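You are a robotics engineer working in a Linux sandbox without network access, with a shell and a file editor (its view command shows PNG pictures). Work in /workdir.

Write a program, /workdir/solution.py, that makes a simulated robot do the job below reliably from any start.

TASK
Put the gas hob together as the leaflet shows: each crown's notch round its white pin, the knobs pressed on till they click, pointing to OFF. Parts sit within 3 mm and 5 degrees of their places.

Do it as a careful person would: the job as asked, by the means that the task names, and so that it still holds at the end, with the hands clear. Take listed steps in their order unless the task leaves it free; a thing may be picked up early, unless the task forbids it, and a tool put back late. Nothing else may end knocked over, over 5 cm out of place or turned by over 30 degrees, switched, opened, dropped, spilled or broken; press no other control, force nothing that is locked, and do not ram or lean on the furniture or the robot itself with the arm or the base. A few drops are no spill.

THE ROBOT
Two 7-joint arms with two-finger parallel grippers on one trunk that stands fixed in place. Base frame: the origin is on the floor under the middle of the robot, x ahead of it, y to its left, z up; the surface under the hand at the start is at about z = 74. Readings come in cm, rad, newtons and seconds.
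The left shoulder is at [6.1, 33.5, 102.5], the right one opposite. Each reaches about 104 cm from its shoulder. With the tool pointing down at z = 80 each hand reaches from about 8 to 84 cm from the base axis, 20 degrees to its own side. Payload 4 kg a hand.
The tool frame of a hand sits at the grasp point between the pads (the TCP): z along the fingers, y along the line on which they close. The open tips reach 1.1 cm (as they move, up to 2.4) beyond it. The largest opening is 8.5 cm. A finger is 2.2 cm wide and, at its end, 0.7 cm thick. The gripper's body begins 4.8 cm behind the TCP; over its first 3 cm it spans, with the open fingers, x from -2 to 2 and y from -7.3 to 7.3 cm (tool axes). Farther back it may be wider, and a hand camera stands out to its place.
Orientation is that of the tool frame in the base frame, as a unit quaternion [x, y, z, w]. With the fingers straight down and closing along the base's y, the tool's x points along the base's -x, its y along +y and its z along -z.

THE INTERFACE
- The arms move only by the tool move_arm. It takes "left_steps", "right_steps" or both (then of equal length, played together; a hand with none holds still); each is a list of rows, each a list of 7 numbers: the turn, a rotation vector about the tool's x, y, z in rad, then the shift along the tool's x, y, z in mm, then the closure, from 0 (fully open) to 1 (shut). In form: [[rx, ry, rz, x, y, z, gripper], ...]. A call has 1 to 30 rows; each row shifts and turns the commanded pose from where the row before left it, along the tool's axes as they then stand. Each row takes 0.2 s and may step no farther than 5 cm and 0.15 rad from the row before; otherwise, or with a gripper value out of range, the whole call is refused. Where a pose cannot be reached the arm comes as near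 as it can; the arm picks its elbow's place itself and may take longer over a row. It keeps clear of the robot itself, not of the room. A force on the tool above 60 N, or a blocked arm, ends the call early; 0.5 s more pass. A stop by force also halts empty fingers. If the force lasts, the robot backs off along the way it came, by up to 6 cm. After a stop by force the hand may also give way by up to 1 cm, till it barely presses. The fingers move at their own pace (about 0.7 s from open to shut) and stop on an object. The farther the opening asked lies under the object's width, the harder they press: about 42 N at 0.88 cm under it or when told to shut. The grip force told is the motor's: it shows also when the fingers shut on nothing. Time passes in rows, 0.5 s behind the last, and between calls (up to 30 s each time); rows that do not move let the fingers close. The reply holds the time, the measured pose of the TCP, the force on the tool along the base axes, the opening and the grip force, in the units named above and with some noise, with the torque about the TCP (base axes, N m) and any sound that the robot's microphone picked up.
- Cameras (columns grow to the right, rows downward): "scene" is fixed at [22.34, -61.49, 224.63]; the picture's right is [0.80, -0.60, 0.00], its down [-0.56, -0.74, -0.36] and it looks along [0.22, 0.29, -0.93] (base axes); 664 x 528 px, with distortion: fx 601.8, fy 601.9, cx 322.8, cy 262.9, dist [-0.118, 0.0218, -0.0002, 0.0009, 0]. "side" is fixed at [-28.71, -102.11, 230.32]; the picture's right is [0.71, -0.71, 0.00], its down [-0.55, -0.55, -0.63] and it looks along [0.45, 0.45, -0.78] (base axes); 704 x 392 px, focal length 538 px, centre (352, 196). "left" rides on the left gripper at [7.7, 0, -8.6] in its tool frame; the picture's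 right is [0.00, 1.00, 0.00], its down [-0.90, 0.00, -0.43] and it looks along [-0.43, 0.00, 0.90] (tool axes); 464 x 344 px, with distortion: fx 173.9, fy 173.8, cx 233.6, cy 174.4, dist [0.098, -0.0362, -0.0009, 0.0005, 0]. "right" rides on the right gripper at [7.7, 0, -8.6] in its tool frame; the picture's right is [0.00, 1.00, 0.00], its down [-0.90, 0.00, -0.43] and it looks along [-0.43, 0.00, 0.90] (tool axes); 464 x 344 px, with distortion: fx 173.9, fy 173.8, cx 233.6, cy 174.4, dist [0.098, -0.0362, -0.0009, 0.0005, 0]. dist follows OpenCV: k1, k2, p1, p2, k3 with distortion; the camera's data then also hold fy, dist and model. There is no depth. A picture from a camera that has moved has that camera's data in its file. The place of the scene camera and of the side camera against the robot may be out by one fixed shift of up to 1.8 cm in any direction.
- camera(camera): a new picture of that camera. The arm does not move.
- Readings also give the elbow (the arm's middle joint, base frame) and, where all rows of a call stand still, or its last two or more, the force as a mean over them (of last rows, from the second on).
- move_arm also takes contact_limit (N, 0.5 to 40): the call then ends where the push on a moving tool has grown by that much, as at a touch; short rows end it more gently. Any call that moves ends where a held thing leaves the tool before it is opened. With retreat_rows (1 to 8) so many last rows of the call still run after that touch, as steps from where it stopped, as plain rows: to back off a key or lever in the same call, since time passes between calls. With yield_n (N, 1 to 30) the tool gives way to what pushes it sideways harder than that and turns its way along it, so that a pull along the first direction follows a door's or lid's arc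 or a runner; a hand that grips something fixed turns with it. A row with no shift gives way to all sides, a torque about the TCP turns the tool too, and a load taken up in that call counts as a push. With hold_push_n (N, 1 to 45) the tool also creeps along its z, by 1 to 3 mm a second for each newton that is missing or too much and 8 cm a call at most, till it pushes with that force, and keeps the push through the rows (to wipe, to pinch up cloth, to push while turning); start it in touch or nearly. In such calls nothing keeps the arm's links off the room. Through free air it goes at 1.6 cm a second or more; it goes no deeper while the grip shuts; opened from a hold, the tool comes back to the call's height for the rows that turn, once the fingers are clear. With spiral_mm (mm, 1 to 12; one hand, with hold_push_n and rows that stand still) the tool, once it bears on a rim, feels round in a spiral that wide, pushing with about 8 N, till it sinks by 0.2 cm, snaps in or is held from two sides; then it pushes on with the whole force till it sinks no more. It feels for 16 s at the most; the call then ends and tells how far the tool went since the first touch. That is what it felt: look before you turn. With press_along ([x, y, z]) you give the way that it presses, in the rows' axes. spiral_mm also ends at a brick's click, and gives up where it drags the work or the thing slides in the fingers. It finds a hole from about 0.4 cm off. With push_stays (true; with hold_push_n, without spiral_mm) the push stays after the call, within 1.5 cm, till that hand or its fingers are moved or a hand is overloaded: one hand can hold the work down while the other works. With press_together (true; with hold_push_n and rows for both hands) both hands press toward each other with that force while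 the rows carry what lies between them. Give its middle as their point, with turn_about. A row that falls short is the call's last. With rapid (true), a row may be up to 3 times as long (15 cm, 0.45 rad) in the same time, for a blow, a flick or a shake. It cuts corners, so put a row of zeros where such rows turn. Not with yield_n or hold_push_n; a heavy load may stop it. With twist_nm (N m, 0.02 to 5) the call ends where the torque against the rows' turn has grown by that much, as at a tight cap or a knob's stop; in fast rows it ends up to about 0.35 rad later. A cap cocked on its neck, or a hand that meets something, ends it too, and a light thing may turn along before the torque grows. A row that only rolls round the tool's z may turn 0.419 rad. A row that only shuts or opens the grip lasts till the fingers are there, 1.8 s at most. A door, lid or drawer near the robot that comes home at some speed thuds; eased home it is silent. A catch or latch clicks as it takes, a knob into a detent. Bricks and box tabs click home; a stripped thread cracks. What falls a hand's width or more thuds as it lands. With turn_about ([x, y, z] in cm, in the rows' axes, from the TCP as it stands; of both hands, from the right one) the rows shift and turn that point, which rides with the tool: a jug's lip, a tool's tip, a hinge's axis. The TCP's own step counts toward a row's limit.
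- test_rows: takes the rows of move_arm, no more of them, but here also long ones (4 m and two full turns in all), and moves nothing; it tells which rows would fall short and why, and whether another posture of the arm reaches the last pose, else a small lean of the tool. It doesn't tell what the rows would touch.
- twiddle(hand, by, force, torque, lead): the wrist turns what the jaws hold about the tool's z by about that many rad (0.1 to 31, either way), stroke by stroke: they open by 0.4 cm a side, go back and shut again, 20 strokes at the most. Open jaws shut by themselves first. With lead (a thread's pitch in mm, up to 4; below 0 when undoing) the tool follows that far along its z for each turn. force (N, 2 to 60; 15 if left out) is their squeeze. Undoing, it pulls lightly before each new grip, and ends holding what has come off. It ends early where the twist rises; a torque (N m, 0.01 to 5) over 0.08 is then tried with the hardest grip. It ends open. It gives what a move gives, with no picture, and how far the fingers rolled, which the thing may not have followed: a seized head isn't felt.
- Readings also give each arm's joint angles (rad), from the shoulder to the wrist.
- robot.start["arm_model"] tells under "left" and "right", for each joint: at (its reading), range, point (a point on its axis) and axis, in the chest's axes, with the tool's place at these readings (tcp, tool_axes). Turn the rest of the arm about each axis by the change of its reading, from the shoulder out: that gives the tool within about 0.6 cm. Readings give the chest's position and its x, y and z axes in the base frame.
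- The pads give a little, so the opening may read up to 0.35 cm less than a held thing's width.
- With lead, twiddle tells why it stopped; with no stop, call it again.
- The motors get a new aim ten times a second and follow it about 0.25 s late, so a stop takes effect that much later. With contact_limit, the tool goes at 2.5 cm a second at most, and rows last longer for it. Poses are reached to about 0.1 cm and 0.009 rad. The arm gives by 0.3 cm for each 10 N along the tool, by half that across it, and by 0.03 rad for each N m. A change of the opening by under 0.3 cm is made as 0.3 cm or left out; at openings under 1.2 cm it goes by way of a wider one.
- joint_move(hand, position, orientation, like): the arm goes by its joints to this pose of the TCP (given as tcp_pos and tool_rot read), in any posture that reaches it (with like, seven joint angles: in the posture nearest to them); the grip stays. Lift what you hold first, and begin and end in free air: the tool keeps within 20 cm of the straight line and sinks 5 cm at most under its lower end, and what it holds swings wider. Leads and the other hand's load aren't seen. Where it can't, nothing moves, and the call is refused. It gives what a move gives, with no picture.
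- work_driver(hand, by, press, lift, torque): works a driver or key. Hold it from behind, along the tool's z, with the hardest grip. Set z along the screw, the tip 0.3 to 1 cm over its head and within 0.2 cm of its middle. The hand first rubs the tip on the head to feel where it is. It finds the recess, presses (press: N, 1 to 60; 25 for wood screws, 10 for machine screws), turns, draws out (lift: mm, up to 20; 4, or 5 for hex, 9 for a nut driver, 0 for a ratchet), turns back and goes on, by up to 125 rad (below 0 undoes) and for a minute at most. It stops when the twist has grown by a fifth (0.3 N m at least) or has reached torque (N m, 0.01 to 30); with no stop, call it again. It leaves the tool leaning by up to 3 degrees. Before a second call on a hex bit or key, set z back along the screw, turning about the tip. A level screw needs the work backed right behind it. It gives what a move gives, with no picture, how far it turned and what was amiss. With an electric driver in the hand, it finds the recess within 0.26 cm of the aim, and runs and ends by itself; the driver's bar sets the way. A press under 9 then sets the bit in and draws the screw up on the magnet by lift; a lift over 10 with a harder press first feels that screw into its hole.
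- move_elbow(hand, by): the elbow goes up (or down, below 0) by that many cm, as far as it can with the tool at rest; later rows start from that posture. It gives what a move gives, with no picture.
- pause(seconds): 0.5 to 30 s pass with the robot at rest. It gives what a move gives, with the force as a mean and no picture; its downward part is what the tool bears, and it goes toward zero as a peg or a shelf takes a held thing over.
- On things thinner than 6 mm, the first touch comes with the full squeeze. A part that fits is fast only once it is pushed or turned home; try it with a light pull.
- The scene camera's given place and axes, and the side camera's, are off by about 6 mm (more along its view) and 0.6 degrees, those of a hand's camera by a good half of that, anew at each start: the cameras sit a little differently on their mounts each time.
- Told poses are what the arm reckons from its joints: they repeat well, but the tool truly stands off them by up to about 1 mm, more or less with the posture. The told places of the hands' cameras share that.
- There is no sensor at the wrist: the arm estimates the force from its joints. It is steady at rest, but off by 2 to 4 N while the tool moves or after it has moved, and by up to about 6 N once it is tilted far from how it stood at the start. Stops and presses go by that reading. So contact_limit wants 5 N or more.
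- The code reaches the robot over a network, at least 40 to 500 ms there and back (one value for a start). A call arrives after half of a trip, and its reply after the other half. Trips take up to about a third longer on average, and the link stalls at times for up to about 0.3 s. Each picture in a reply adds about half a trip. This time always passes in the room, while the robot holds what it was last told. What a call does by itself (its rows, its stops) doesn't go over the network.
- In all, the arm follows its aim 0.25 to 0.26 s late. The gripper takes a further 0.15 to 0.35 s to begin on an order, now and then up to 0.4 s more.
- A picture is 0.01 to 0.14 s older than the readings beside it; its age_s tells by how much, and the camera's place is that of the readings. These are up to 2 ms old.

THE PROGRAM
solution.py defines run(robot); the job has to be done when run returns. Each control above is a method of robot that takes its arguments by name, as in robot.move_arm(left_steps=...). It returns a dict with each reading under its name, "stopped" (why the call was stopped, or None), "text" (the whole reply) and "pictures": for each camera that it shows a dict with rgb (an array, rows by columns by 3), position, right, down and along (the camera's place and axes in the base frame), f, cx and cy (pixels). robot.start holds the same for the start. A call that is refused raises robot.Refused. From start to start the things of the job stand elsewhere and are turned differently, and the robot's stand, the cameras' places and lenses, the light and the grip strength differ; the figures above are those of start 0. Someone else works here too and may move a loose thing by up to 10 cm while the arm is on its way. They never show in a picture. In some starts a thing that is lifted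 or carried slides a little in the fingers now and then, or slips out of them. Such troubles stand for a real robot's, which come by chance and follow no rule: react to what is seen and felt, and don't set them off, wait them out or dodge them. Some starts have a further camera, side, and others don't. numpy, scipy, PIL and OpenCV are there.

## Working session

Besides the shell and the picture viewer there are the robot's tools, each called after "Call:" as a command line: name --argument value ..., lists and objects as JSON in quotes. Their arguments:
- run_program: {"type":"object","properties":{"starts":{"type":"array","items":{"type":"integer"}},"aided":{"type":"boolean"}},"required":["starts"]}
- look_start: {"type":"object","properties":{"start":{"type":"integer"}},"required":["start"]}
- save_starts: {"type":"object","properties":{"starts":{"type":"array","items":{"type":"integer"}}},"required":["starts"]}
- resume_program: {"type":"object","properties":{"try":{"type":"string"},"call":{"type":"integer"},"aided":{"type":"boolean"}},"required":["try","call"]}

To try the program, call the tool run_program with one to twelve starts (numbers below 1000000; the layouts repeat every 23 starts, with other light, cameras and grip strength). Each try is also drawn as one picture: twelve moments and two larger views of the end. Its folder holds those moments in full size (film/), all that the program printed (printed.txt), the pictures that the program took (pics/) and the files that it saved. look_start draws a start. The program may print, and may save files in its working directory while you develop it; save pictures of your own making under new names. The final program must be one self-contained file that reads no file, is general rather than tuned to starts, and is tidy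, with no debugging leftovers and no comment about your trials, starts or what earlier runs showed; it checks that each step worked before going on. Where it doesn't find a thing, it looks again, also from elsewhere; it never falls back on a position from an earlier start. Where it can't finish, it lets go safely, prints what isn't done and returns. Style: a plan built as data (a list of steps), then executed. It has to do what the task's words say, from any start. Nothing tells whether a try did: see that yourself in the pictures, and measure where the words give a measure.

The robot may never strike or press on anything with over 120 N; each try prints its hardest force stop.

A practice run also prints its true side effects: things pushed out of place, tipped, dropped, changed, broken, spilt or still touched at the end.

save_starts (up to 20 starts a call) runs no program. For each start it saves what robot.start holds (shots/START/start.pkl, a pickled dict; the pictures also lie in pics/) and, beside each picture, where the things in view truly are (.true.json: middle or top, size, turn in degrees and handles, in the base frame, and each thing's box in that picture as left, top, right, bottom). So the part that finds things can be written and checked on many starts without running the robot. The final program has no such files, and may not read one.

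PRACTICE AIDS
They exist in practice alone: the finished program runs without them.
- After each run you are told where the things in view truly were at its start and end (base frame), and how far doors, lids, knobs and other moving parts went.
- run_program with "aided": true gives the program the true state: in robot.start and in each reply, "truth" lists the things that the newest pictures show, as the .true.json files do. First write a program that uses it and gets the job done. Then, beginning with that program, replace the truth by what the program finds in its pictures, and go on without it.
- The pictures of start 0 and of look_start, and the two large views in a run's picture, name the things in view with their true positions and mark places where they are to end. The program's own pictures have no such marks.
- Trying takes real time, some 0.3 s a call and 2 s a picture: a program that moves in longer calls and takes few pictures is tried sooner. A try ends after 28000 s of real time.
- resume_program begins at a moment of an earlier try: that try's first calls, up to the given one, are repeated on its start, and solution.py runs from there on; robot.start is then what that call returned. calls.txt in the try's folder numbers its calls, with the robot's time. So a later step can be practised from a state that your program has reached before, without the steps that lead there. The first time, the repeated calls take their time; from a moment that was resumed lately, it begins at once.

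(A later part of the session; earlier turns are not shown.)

View /workdir/dev/lay.png

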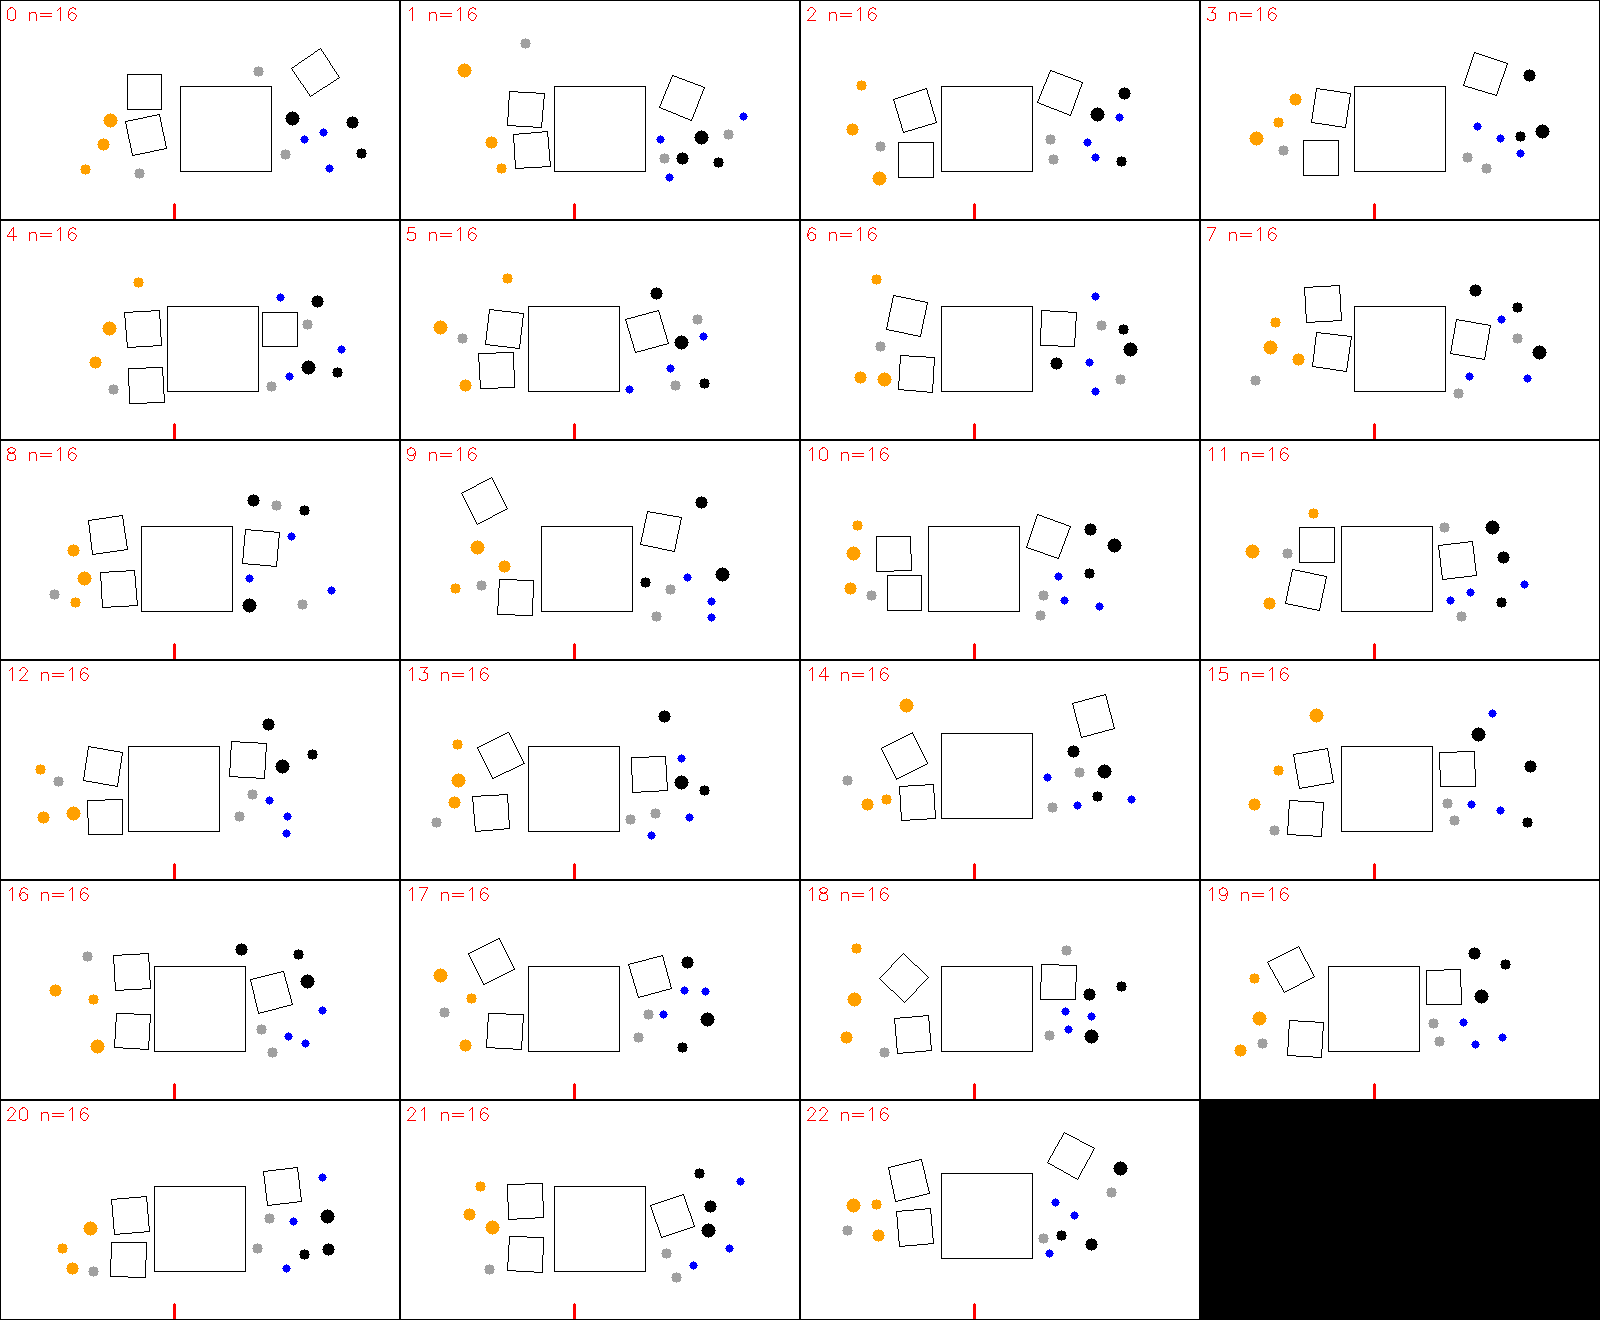

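Call:
look_start --start 3

```text
t: 0.0
left_tcp_pos: [50.08, 21.16, 100.98]
left_tool_rot: [0.0, 1.0, 0.001, 0.0]
left_wrist_force: [0.0, 0.0, 0.0]
left_moment: [0.0, 0.0, 0.0]
left_opening: 8.51
left_grip_force: 0.0
left_joint angles: [-0.204, 0.48, -0.724, 1.478, 0.323, 1.306, 2.592]
left_elbow: [24.5, 37.51, 139.97]
right_tcp_pos: [44.03, -13.18, 104.26]
right_tool_rot: [0.0, 1.0, 0.0, 0.0]
right_wrist_force: [0.0, 0.0, 0.0]
right_moment: [0.0, 0.0, 0.0]
right_opening: 8.51
right_grip_force: 0.0
right_joint angles: [0.01, 0.375, -0.675, 1.494, 0.236, 1.356, 2.44]
right_elbow: [21.01, -33.51, 141.79]
chest position: [-0.01, 0.0, 102.47]
chest axes: [[1.0, -0.0002, 0.0], [0.0002, 1.0, 0.0], [0.0, 0.0, 1.0]]
pictures: runs/003_start3/pics/000_scene.png, runs/003_start3/pics/000_right.png, runs/003_start3/pics/000_left.png, runs/003_start3/pics/000_side.png
```

```bash
cd /workdir; cat > dev/rect.py <<'E'
import pickle, numpy as np, cv2
d=pickle.load(open('shots/6/start.pkl','rb'))
im=d['pictures']['scene']['rgb'][:,:,::-1]
cv2.imwrite('dev/a.png',cv2.resize(im[30:185,245:435],None,fx=6,fy=6,interpolation=cv2.INTER_CUBIC))
E
python3 dev/rect.py
```

```text
(no output)
```

View /workdir/dev/a.png

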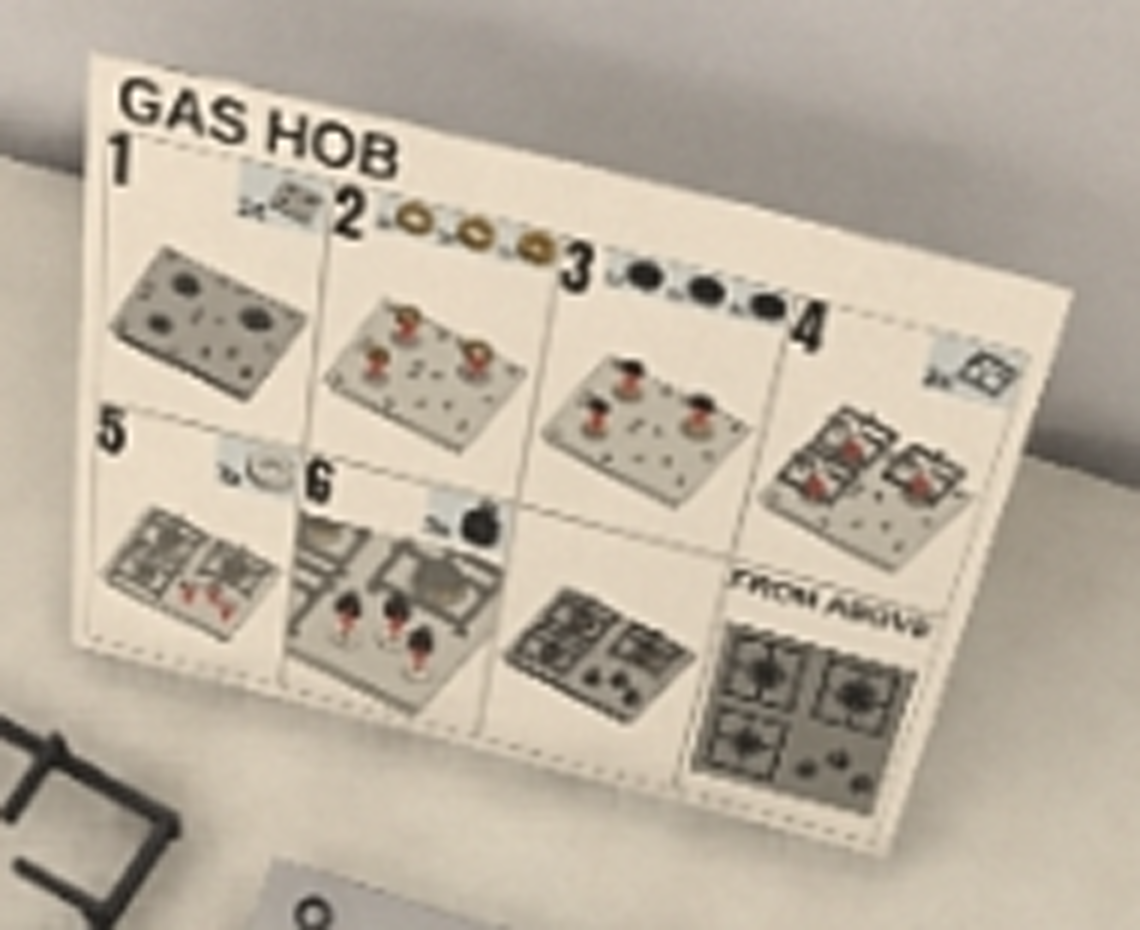

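```bash
cd /workdir; ls runs/003_start3/ runs/003_start3/pics; python3 -c "
import cv2
im=cv2.imread('runs/003_start3/pics/000_scene.png'); cv2.imwrite('dev/a.png',cv2.resize(im,None,fx=2,fy=2,interpolation=cv2.INTER_CUBIC))"
```

```text
runs/003_start3/:
pics

runs/003_start3/pics:
000_left.json
000_left.png
000_right.json
000_right.png
000_scene.json
000_scene.png
000_side.json
000_side.png
```

View /workdir/dev/a.png

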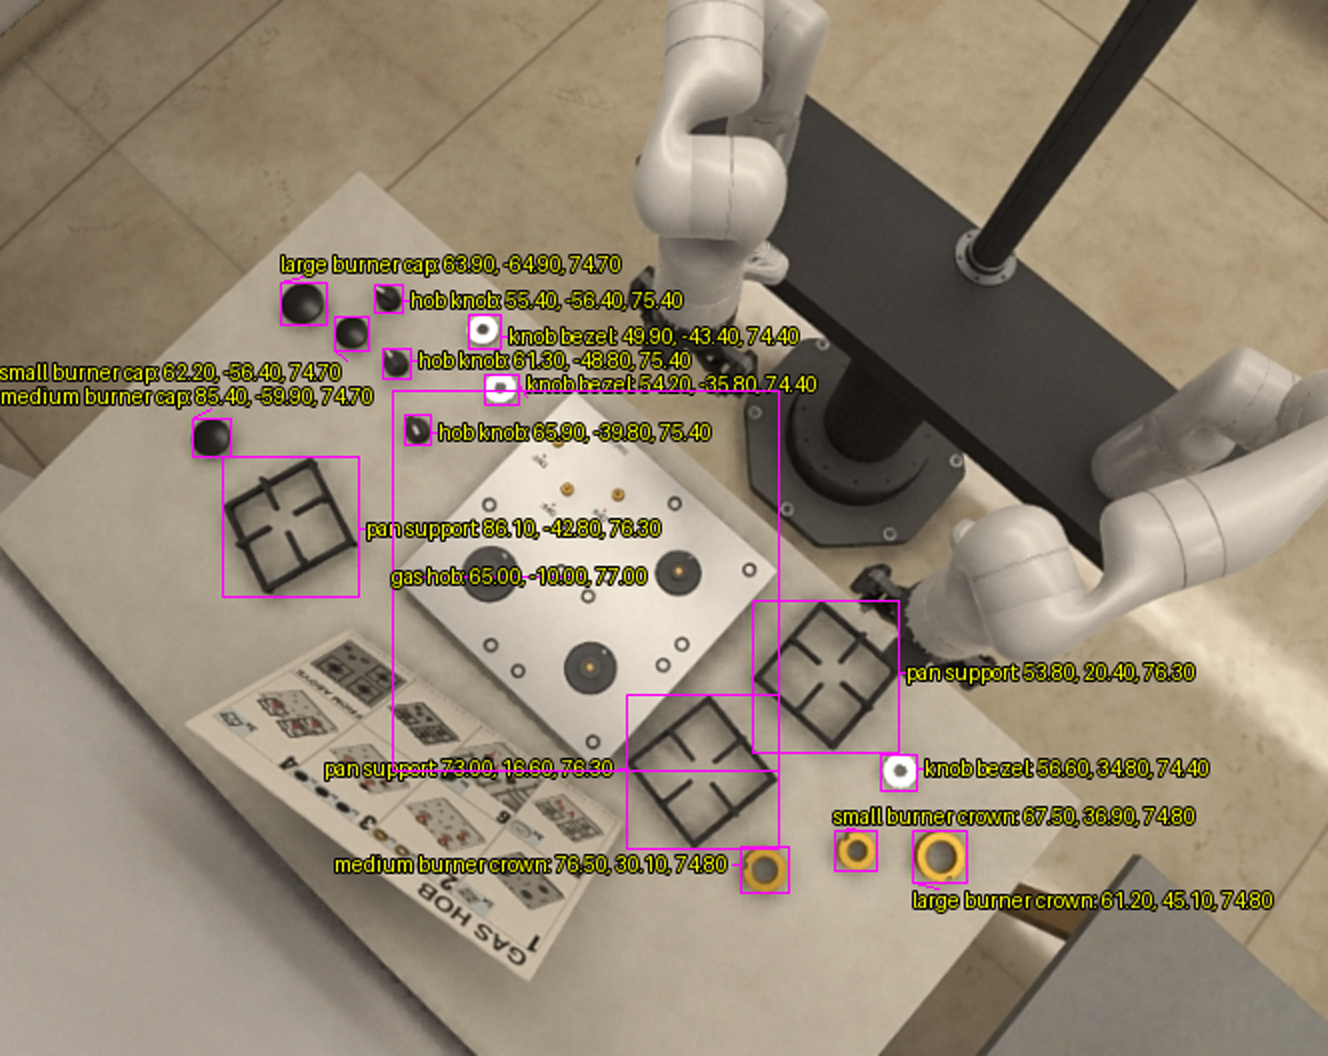

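```bash
cd /workdir; cat > dev/lib0.py <<'E'
import numpy as np, cv2, pickle, time
from scipy.spatial.transform import Rotation as Rot

def down(yaw=0.0, pitch=0.0):
    """tool down, turned by yaw about base z; pitch leans the fingers forward"""
    return Rot.from_euler('z',yaw).as_matrix()@Rot.from_euler('y',-pitch).as_matrix()@np.diag([-1.,1,-1])

class Bot:
    def __init__(s, robot):
        s.r=robot; s.last=robot.start; s.grip={'left':0.,'right':0.}; s.log=[]
    def pose(s,h):
        return np.array(s.last[h+'_tcp_pos'],float), Rot.from_quat(s.last[h+'_tool_rot']).as_matrix()
    def rows(s,h,p,R,g=None,step=4.0,ang=0.14):
        p0,R0=s.pose(h); p=np.array(p,float)
        if g is None: g=s.grip[h]
        rv=Rot.from_matrix(R0.T@R).as_rotvec()
        n=int(max(1,np.ceil(np.linalg.norm(p-p0)/step),np.ceil(np.linalg.norm(rv)/ang)))
        out=[];Rc=R0
        for i in range(n):
            out.append([*map(float,rv/n),*map(float,Rc.T@(p-p0)/n*10),float(g)])
            Rc=Rc@Rot.from_rotvec(rv/n).as_matrix()
        return out
    def go(s,h,p,R=None,g=None,step=4.0,**kw):
        if R is None: R=s.pose(h)[1]
        rows=s.rows(h,p,R,g,step)
        if g is not None: s.grip[h]=g
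        while rows:
            s.last=s.r.move_arm(**{h+'_steps':rows[:30]},**kw); rows=rows[30:]
            if s.last['stopped']: break
        q,Q=s.pose(h)
        print(h,'->',np.round(p,2),'err',np.round(q-p,2),np.round(Rot.from_matrix(Q@R.T).as_rotvec(),3),'F',s.last[h+'_wrist_force'],'q',s.last[h+'_joint angles'],'op',s.last[h+'_opening'],s.last['stopped'],'t',s.last['t'],list(s.last.get('pictures',{})))
        return s.last
    def pic(s,c,name=None):
        r=s.r.camera(camera=c)
        s.log.append((name,r))
        return r['pictures'][c]
    def save(s):
        pickle.dump(s.log,open('log.pkl','wb'))
E
cat > dev/e1.py <<'E'
def run(robot):
    b=Bot(robot)
    t0=time.time()
    r=b.go('left',[50,30,100],down())
    print(r['text']); print(r.keys(), time.time()-t0)
    b.go('right',[60,-20,100],down())
    r=robot.camera(camera='right'); print(r['text'],r.keys(), time.time()-t0)
    b.log.append(('hob',r))
    b.go('right',[66,-20,92],down(0,-0.44)); b.pic('right','hobtop')
    b.go('right',[59,-28,84],down(0,-0.2)); b.pic('right','spindles')
    b.go('right',[55,-28,82],down(0,0)); b.pic('right','spindles2')
    b.go('right',[73,-28,83],down(0,0)); b.pic('right','burner')
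    b.go('right',[73,-28,96],down(0,0))
    b.go('right',[82,-20,97],down(0,0.35)); b.pic('right','leaf')
    b.go('right',[60,-45,95],down(0,0))
    b.go('right',[57,-43,80],down(0,0)); b.pic('right','bezel')
    b.go('right',[52,-60,81],down(0,0)); b.pic('right','knob')
    b.go('right',[66,-68,80],down(0,0)); b.pic('right','cap')
    b.go('right',[60,-50,95],down(0,0))
    b.go('left',[60,27,80],down(0,0)); b.pic('left','crown')
    b.go('left',[60,27,86],down(0,0))
    b.go('left',[65,11,86],down(0,0)); b.pic('left','support')
    b.go('left',[50,30,100],down(0,0))
    print(robot.test_rows(left_steps=[[0,0,0,-480,-115,250,0]]))
    b.pic('scene','scene')
    print(time.time()-t0)
    b.save()
E
cat dev/lib0.py dev/e1.py > solution.py
```

```text
(no output)
```

Call:
run_program --starts '[0]' --aided true

```text
start 0: the program ran to its end; ended at 39 s after 30 calls; force stops 0; side effects: none; picture: runs/004_start0/film.png
truly, at the start (base frame, cm): small burner crown middle [49.3, 34.1, 74.8], turned 110.0 degrees; small burner cap middle [55.5, -72.1, 74.7], turned -122.0 degrees; pan support middle [62.6, 10.8, 76.3], turned -78.0 degrees; medium burner crown middle [59.0, 27.3, 74.8], turned -58.0 degrees; medium burner cap middle [67.5, -68.8, 74.7], turned 140.0 degrees; pan support middle [79.3, 11.3, 76.3], turned 0.0 degrees; large burner crown middle [68.2, 24.3, 74.8], turned 153.0 degrees; large burner cap middle [69.2, -45.5, 74.7], turned 32.0 degrees; pan support middle [86.6, -54.4, 76.3], turned 124.0 degrees; knob bezel middle [55.2, -43.0, 74.4], turned -25.0 degrees; knob bezel middle [87.2, -32.6, 74.4], turned -95.0 degrees; knob bezel middle [47.8, 13.1, 74.4], turned -86.0 degrees; hob knob middle [50.0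, -59.8, 75.4], turned -85.0 degrees; hob knob middle [63.8, -57.4, 75.4], turned -35.0 degrees; hob knob middle [61.1, -50.2, 75.4], turned 156.0 degrees; gas hob middle [65.0, -20.0, 77.0], turned -90.0 degrees
truly, at the end (base frame, cm): small burner crown middle [49.3, 34.1, 74.8], turned 110.0 degrees; small burner cap middle [55.5, -72.1, 74.7], turned -122.0 degrees; pan support middle [62.6, 10.8, 76.3], turned -78.0 degrees; medium burner crown middle [59.0, 27.3, 74.8], turned -58.0 degrees; medium burner cap middle [67.5, -68.8, 74.7], turned 140.0 degrees; pan support middle [79.3, 11.3, 76.3], turned 0.0 degrees; large burner crown middle [68.2, 24.3, 74.8], turned 153.0 degrees; large burner cap middle [69.2, -45.5, 74.7], turned 32.0 degrees; pan support middle [86.6, -54.4, 76.3], turned 124.0 degrees; knob bezel middle [55.2, -43.0, 74.4], turned -25.0 degrees; knob bezel middle [87.2, -32.6, 74.4], turned -95.0 degrees; knob bezel middle [47.8, 13.1, 74.4], turned -86.0 degrees; hob knob middle [50.0, -59.8, 75.4], turned -85.0 degrees; hob knob middle [63.8, -57.4, 75.4], turned -35.0 degrees; hob knob middle [61.1, -50.2, 75.4], turned 156.0 degrees; gas hob middle [65.0, -20.0, 77.0], turned -90.0 degrees
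 at its end (1 is at the shoulder); short by 23.2 cm and 0.0 rad; no clear posture reaches the last pose from here)', 'left hand would fall short': 'row 1 (row 1: joint 4 at its end (1 is at the shoulder); short by 23.2 cm and 0.0 rad; no clear posture reaches the last pose from here)', 'truth': [{'name': 'small burner crown', 'centre': [49.3, 34.1, 74.8], 'size': [4.6, 4.6, 1.6], 'yaw': 110.0, 'tilt': 0, 'foot_top_z': [74.0, 75.6]}, {'name': 'small burner cap', 'centre': [55.5, -72.1, 74.7], 'size': [4.6, 4.6, 1.4], 'yaw': -122.0, 'tilt': 0, 'foot_top_z': [74.0, 75.4]}, {'name': 'pan support', 'centre': [62.6, 10.8, 76.3], 'size': [13.3, 13.3, 4.6], 'yaw': -78.0, 'tilt': 0, 'foot_top_z': [74.0, 78.6]}, {'name': 'medium burner crown', 'centre': [59.0, 27.3, 74.8], 'size': [5.3, 5.3, 1.6], 'yaw': -58.0, 'tilt': 0, 'foot_top_z': [74.0, 75.6]}, {'name': 'medium burner cap', 'centre': [67.5, -68.8, 74.7], 'size': [5.3, 5.3, 1.4], 'yaw': 140.0, 'tilt': 0, 'foot_top_z': [74.0, 75.4]}, {'name': 'pan support', 'centre': [79.3, 11.3, 76.3], 'size': [13.3, 13.3, 4.6], 'yaw': 0.0, 'tilt': 0, 'foot_top_z': [74.0, 78.6]}, {'name': 'large burner crown', 'centre': [68.2, 24.3, 74.8], 'size': [6.0, 6.0, 1.6], 'yaw': 153.0, 'tilt': 0, 'foot_top_z': [74.0, 75.6]}, {'name': 'large burner cap', 'centre': [69.2, -45.5, 74.7], 'size': [6.0, 6.0, 1.4], 'yaw': 32.0, 'tilt': 0, 'foot_top_z': [74.0, 75.4]}, {'name': 'pan support', 'centre': [86.6, -54.4, 76.3], 'size': [13.3, 13.3, 4.6], 'yaw': 124.0, 'tilt': 0, 'foot_top_z': [74.0, 78.6]}, {'name': 'knob bezel', 'centre': [55.2, -43.0, 74.4], 'size': [4.2, 4.0, 0.9], 'yaw': -25.0, 'tilt': 0, 'foot_top_z': [74.0, 74.9]}, {'name': 'knob bezel', 'centre': [87.2, -32.6, 74.4], 'size': [4.2, 4.0, 0.9], 'yaw': -95.0, 'tilt': 0, 'foot_top_z': [74.0, 74.9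]}, {'name': 'knob bezel', 'centre': [47.8, 13.1, 74.4], 'size': [4.2, 4.0, 0.9], 'yaw': -86.0, 'tilt': 0, 'foot_top_z': [74.0, 74.9]}, {'name': 'hob knob', 'centre': [50.0, -59.8, 75.4], 'size': [3.4, 3.4, 2.9], 'yaw': -85.0, 'tilt': 0, 'foot_top_z': [74.0, 76.9]}, {'name': 'hob knob', 'centre': [63.8, -57.4, 75.4], 'size': [3.4, 3.4, 2.9], 'yaw': -35.0, 'tilt': 0, 'foot_top_z': [74.0, 76.9]}, {'name': 'hob knob', 'centre': [61.1, -50.2, 75.4], 'size': [3.4, 3.4, 2.9], 'yaw': 156.0, 'tilt': 0, 'foot_top_z': [74.0, 76.9]}, {'name': 'gas hob', 'centre': [65.0, -20.0, 77.0], 'size': [35.0, 33.0, 6.1], 'yaw': -90.0, 'tilt': 0, 'foot_top_z': [74.0, 80.1]}], 'pictures': {}}
23.009179830551147
```

```bash
cd /workdir; ls runs/004_start0 runs/004_start0/pics; cut -c1-330 runs/004_start0/printed.txt; cat runs/004_start0/calls.txt | cut -c1-150 | head -8
```

```text
runs/004_start0:
calls.txt
film
film.png
log.pkl
pics
printed.txt
solution.py

runs/004_start0/pics:
000_left.json
000_left.png
000_right.json
000_right.png
000_scene.json
000_scene.png
000_side.json
000_side.png
003_right.json
003_right.png
006_right.json
006_right.png
008_right.json
008_right.png
010_right.json
010_right.png
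013_right.json
013_right.png
016_right.json
016_right.png
020_right.json
020_right.png
022_right.json
022_right.png
025_right.json
025_right.png
028_left.json
028_left.png
032_left.json
032_left.png
035_scene.json
035_scene.png
left -> [ 50  30 100] err [0.02 0.08 0.01] [0.    0.002 0.   ] F [0.2, 1.3, 1.3] q [-0.246, 0.396, -0.447, 1.559, 0.176, 1.229, 2.913] op 8.52 None t 2.0 []
t: 2.0
left_tcp_pos: [50.02, 30.08, 100.01]
left_tool_rot: [0.0, 1.0, 0.0, -0.001]
left_wrist_force: [0.2, 1.3, 1.3]
left_moment: [-0.13, 0.11, 0.03]
left_opening: 8.52
left_grip_force: 0.0
left_joint angles: [-0.246, 0.396, -0.447, 1.559, 0.176, 1.229, 2.913]
left_elbow: [21.29, 37.51, 141.41]
right_tcp_pos: [47.81, -25.82, 99.92]
right_tool_rot: [0.0, 1.0, 0.0, 0.001]
right_wrist_force: [-0.7, 0.3, -0.1]
right_moment: [-0.05, -0.11, -0.03]
right_opening: 8.52
right_grip_force: 0.1
right_joint angles: [-0.586, 0.62, -1.25, 1.604, 0.599, 1.36, 2.402]
right_elbow: [25.4, -47.01, 137.1]
left joints allow a turn about the tool's z of: [1.047, -6.283]
chest position: [-0.0, 0.01, 102.49]
chest axes: [[1.0, 0.0001, 0.0], [-0.0001, 1.0, 0.0], [0.0, 0.0, 1.0]]
dict_keys(['stopped', 'text', 't', 'left_tcp_pos', 'left_tool_rot', 'left_wrist_force', 'left_moment', 'left_opening', 'left_grip_force', 'left_joint angles', 'left_elbow', 'right_tcp_pos', 'right_tool_rot', 'right_wrist_force', 'right_moment', 'right_opening', 'right_grip_force', 'right_joint angles', 'right_elbow', "left joint
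right -> [ 60 -20 100] err [-0.01  0.    0.  ] [0. 0. 0.] F [4.8, 0.2, 0.1] q [-0.213, 0.84, -1.075, 1.103, 0.714, 1.557, 2.452] op 8.52 None t 3.7 []
taken dict_keys(['stopped', 'text', 'taken', 'truth', 'pictures']) 2.223781108856201
right -> [ 66 -20  92] err [-1.43 -0.03  1.89] [-0.001 -0.106 -0.004] F [2.6, -1.9, 1.2] q [0.127, 1.203, -0.571, 0.25, 0.438, 2.047, 2.845] op 8.52 None t 6.3 []
right -> [ 59 -28  84] err [-0.03  0.08  0.07] [ 0.006 -0.002  0.001] F [2.8, 1.1, 1.1] q [-0.206, 0.953, -0.616, 1.208, 0.454, 1.321, 2.742] op 8.52 None t 8.6 []
right -> [ 55 -28  82] err [ 0.   -0.1  -0.04] [-0.006 -0.004 -0.004] F [2.0, -1.9, 0.6] q [-0.326, 0.824, -0.719, 1.639, 0.653, 0.932, 2.501] op 8.52 None t 10.2 []
right -> [ 73 -28  83] err [ 0.04  0.17 -0.16] [0.    0.008 0.008] F [1.1, 0.0, 0.1] q [-0.12, 1.169, -0.688, 0.737, 0.634, 1.391, 2.82] op 8.52 None t 12.3 []
right -> [ 73 -28  96] err [-0.03 -0.05  0.07] [ 0.002 -0.002 -0.004] F [1.6, -0.1, 1.9] q [-0.058, 1.075, -0.686, 0.461, 0.595, 1.691, 2.908] op 8.52 None t 14.4 []
right -> [ 82 -20  97] err [ 0.04  0.07 -0.08] [-0.001  0.     0.004] F [1.9, -1.7, 0.2] q [0.054, 1.056, -0.641, 0.536, 0.674, 1.314, 2.77] op 8.52 None t 16.2 []
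right -> [ 60 -45  95] err [-0.13 -0.04  0.1 ] [ 0.004  0.    -0.006] F [2.9, -0.6, -0.2] q [-0.604, 0.775, -0.78, 1.225, 0.525, 1.342, 2.993] op 8.52 None t 19.3 []
right -> [ 57 -43  80] err [ 0.04 -0.04 -0.06] [-0.002  0.     0.002] F [1.5, -1.2, 1.0] q [-0.581, 0.895, -0.682, 1.546, 0.658, 0.941, 2.826] op 8.52 None t 20.8 []
right -> [ 52 -60  81] err [0.09 0.   0.05] [-0.004  0.     0.004] F [3.7, 0.2, -0.2] q [-1.0, 0.986, -0.906, 1.48, 0.836, 1.089, 3.06] op 8.52 None t 23.8 []
right -> [ 66 -68  80] err [-4.89  2.66  0.38] [-0.002 -0.006 -0.014] F [1.7, -0.8, 0.2] q [-0.918, 1.56, -1.838, 0.998, 1.712, 1.794, 3.061] op 8.52 None t 27.5 []
right -> [ 60 -50  95] err [ 0.01  0.08 -0.06] [-0.004  0.002  0.002] F [-0.2, -0.1, -0.5] q [-0.805, 1.215, -1.689, 1.159, 1.286, 1.817, 2.733] op 8.52 None t 29.9 []
left -> [60 27 80] err [ 0.09 -0.05  0.04] [0.    0.002 0.   ] F [1.0, 0.7, 0.2] q [-0.08, 0.848, -0.337, 1.454, 0.323, 0.899, 2.789] op 8.52 None t 31.8 []
left -> [60 27 86] err [-0.09  0.07 -0.07] [0. 0. 0.] F [2.0, -0.2, 3.3] q [-0.101, 0.761, -0.374, 1.414, 0.3, 1.023, 2.808] op 8.52 None t 33.4 []
left -> [65 11 86] err [ 0.05  0.09 -0.01] [0.004 0.002 0.   ] F [0.5, -0.2, 1.8] q [0.218, 0.955, -0.335, 0.988, 0.291, 1.243, 2.627] op 8.52 None t 35.1 []
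left -> [ 50  30 100] err [-0.17 -0.05 -0.07] [-0.002 -0.006 -0.002] F [1.3, 1.2, 2.7] q [-0.246, 0.386, -0.447, 1.574, 0.175, 1.213, 2.913] op 8.52 None t 37.9 []
{'stopped': None, 'text': 'left hand would fall short: row 1 (row 1: joint 4 at its end (1 is at the shoulder); short by 23.2 cm and 0.0 rad; no clear posture reaches the last pose from here)', 'left hand would fall short': 'row 1 (row 1: joint 4 at its end (1 is at the shoulder); short by 23.2 cm and 0.0 rad; no clear posture r
23.009179830551147
1 2.0 s move_arm
2 3.7 s move_arm
3 4.0 s camera
4 6.3 s move_arm
5 6.6 s camera
6 8.6 s move_arm
7 8.8 s camera
8 10.2 s move_arm
```

```bash
cd /workdir; cat > dev/mont.py <<'E'
import sys, cv2, numpy as np, os
def mont(ims,cols,out='dev/a.png',k=1,labels=None):
    ims=[cv2.resize(i,None,fx=k,fy=k,interpolation=cv2.INTER_CUBIC) if k!=1 else i.copy() for i in ims]
    H=max(i.shape[0] for i in ims);W=max(i.shape[1] for i in ims)
    rows=-(-len(ims)//cols)
    M=np.zeros((H*rows,W*cols,3),np.uint8)
    for n,i in enumerate(ims):
        if i.ndim==2: i=cv2.cvtColor(i,cv2.COLOR_GRAY2BGR)
        if labels: cv2.putText(i,str(labels[n]),(3,14),0,.5,(0,0,255),1)
        M[n//cols*H:n//cols*H+i.shape[0],n%cols*W:n%cols*W+i.shape[1]]=i
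    cv2.imwrite(out,M)
if __name__=='__main__':
    k=float(sys.argv[1]);cols=int(sys.argv[2])
    mont([cv2.imread(f) for f in sys.argv[3:]],cols,k=k,labels=[os.path.basename(f) for f in sys.argv[3:]])
E
P=runs/004_start0/pics; python3 dev/mont.py 2 2 $P/003_right.png $P/006_right.png $P/008_right.png $P/010_right.png; cp dev/a.png dev/b.png;  python3 dev/mont.py 3 1 $P/016_right.png
```

```text
(no output)
```

View /workdir/dev/b.png

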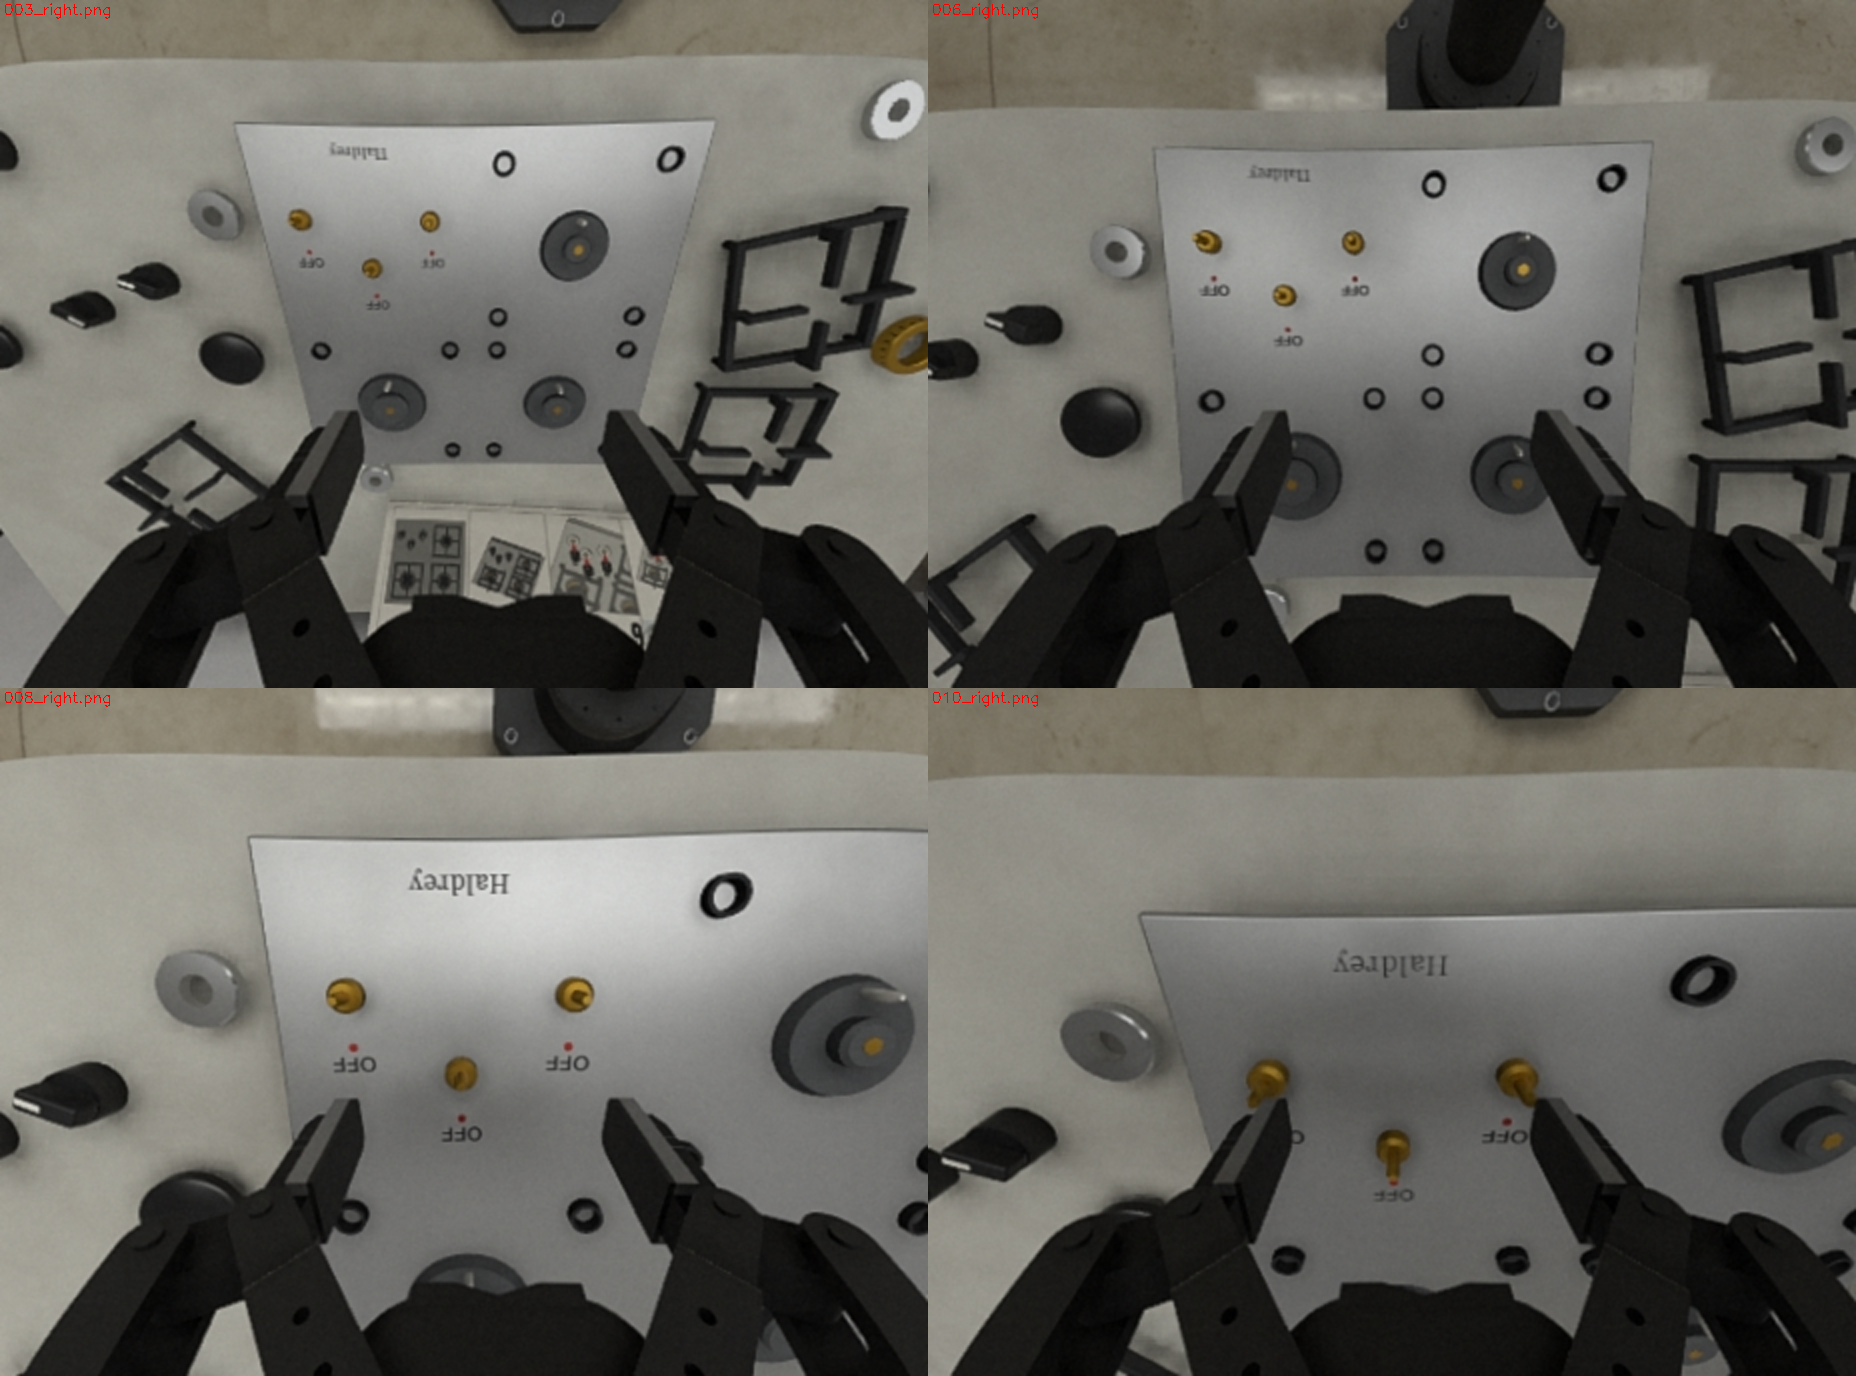

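View /workdir/dev/a.png

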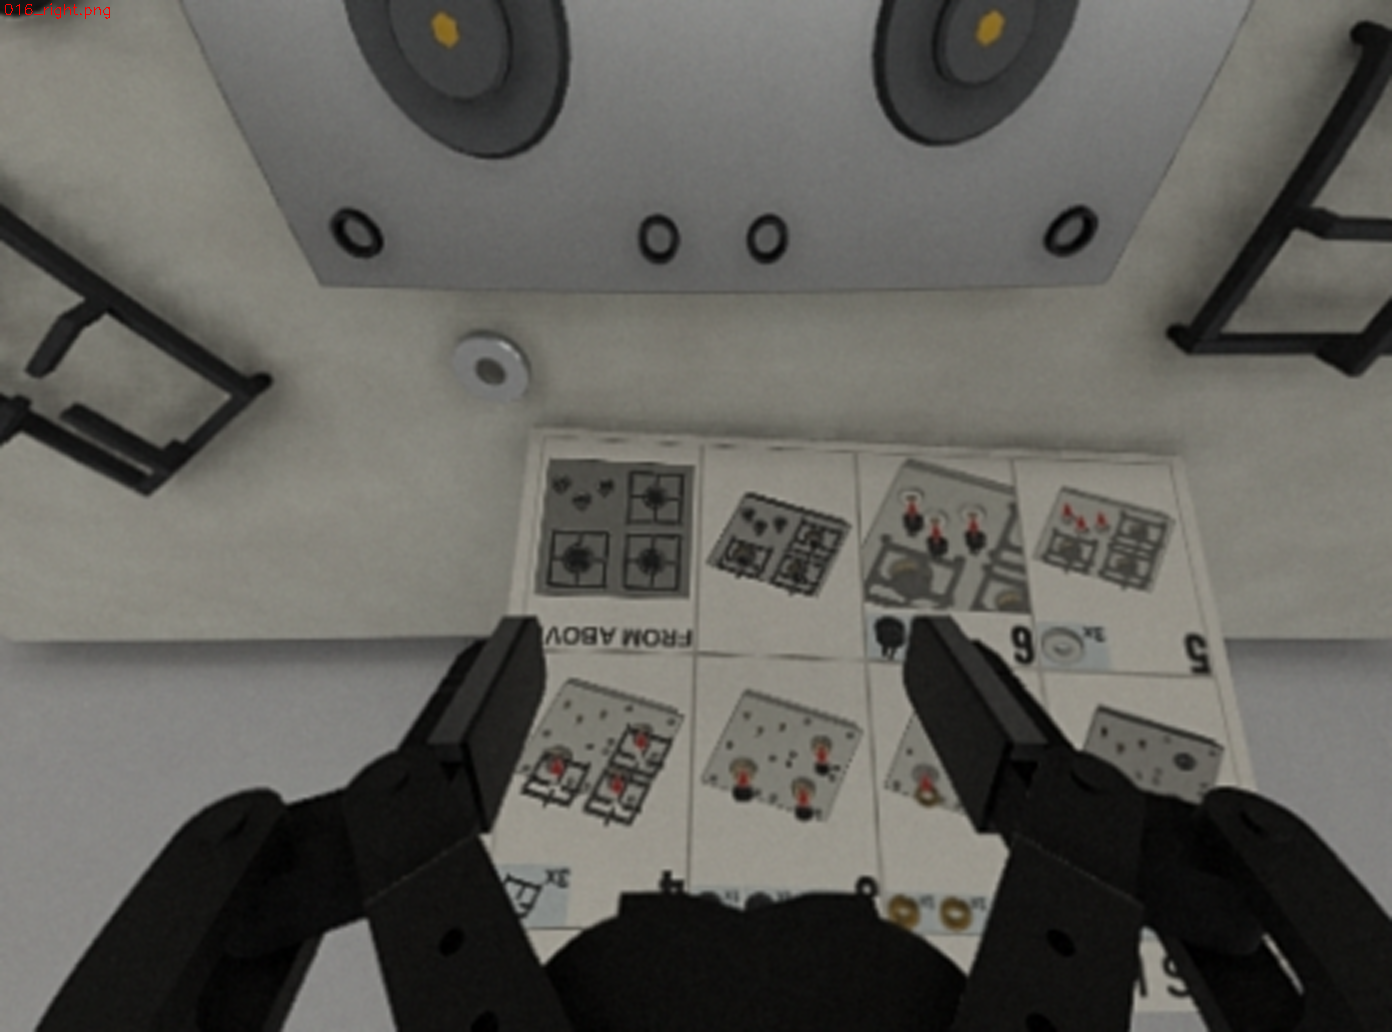

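```bash
cd /workdir; P=runs/004_start0/pics; python3 dev/mont.py 2 2 $P/013_right.png $P/020_right.png $P/022_right.png $P/025_right.png $P/028_left.png $P/032_left.png
```

```text
(no output)
```

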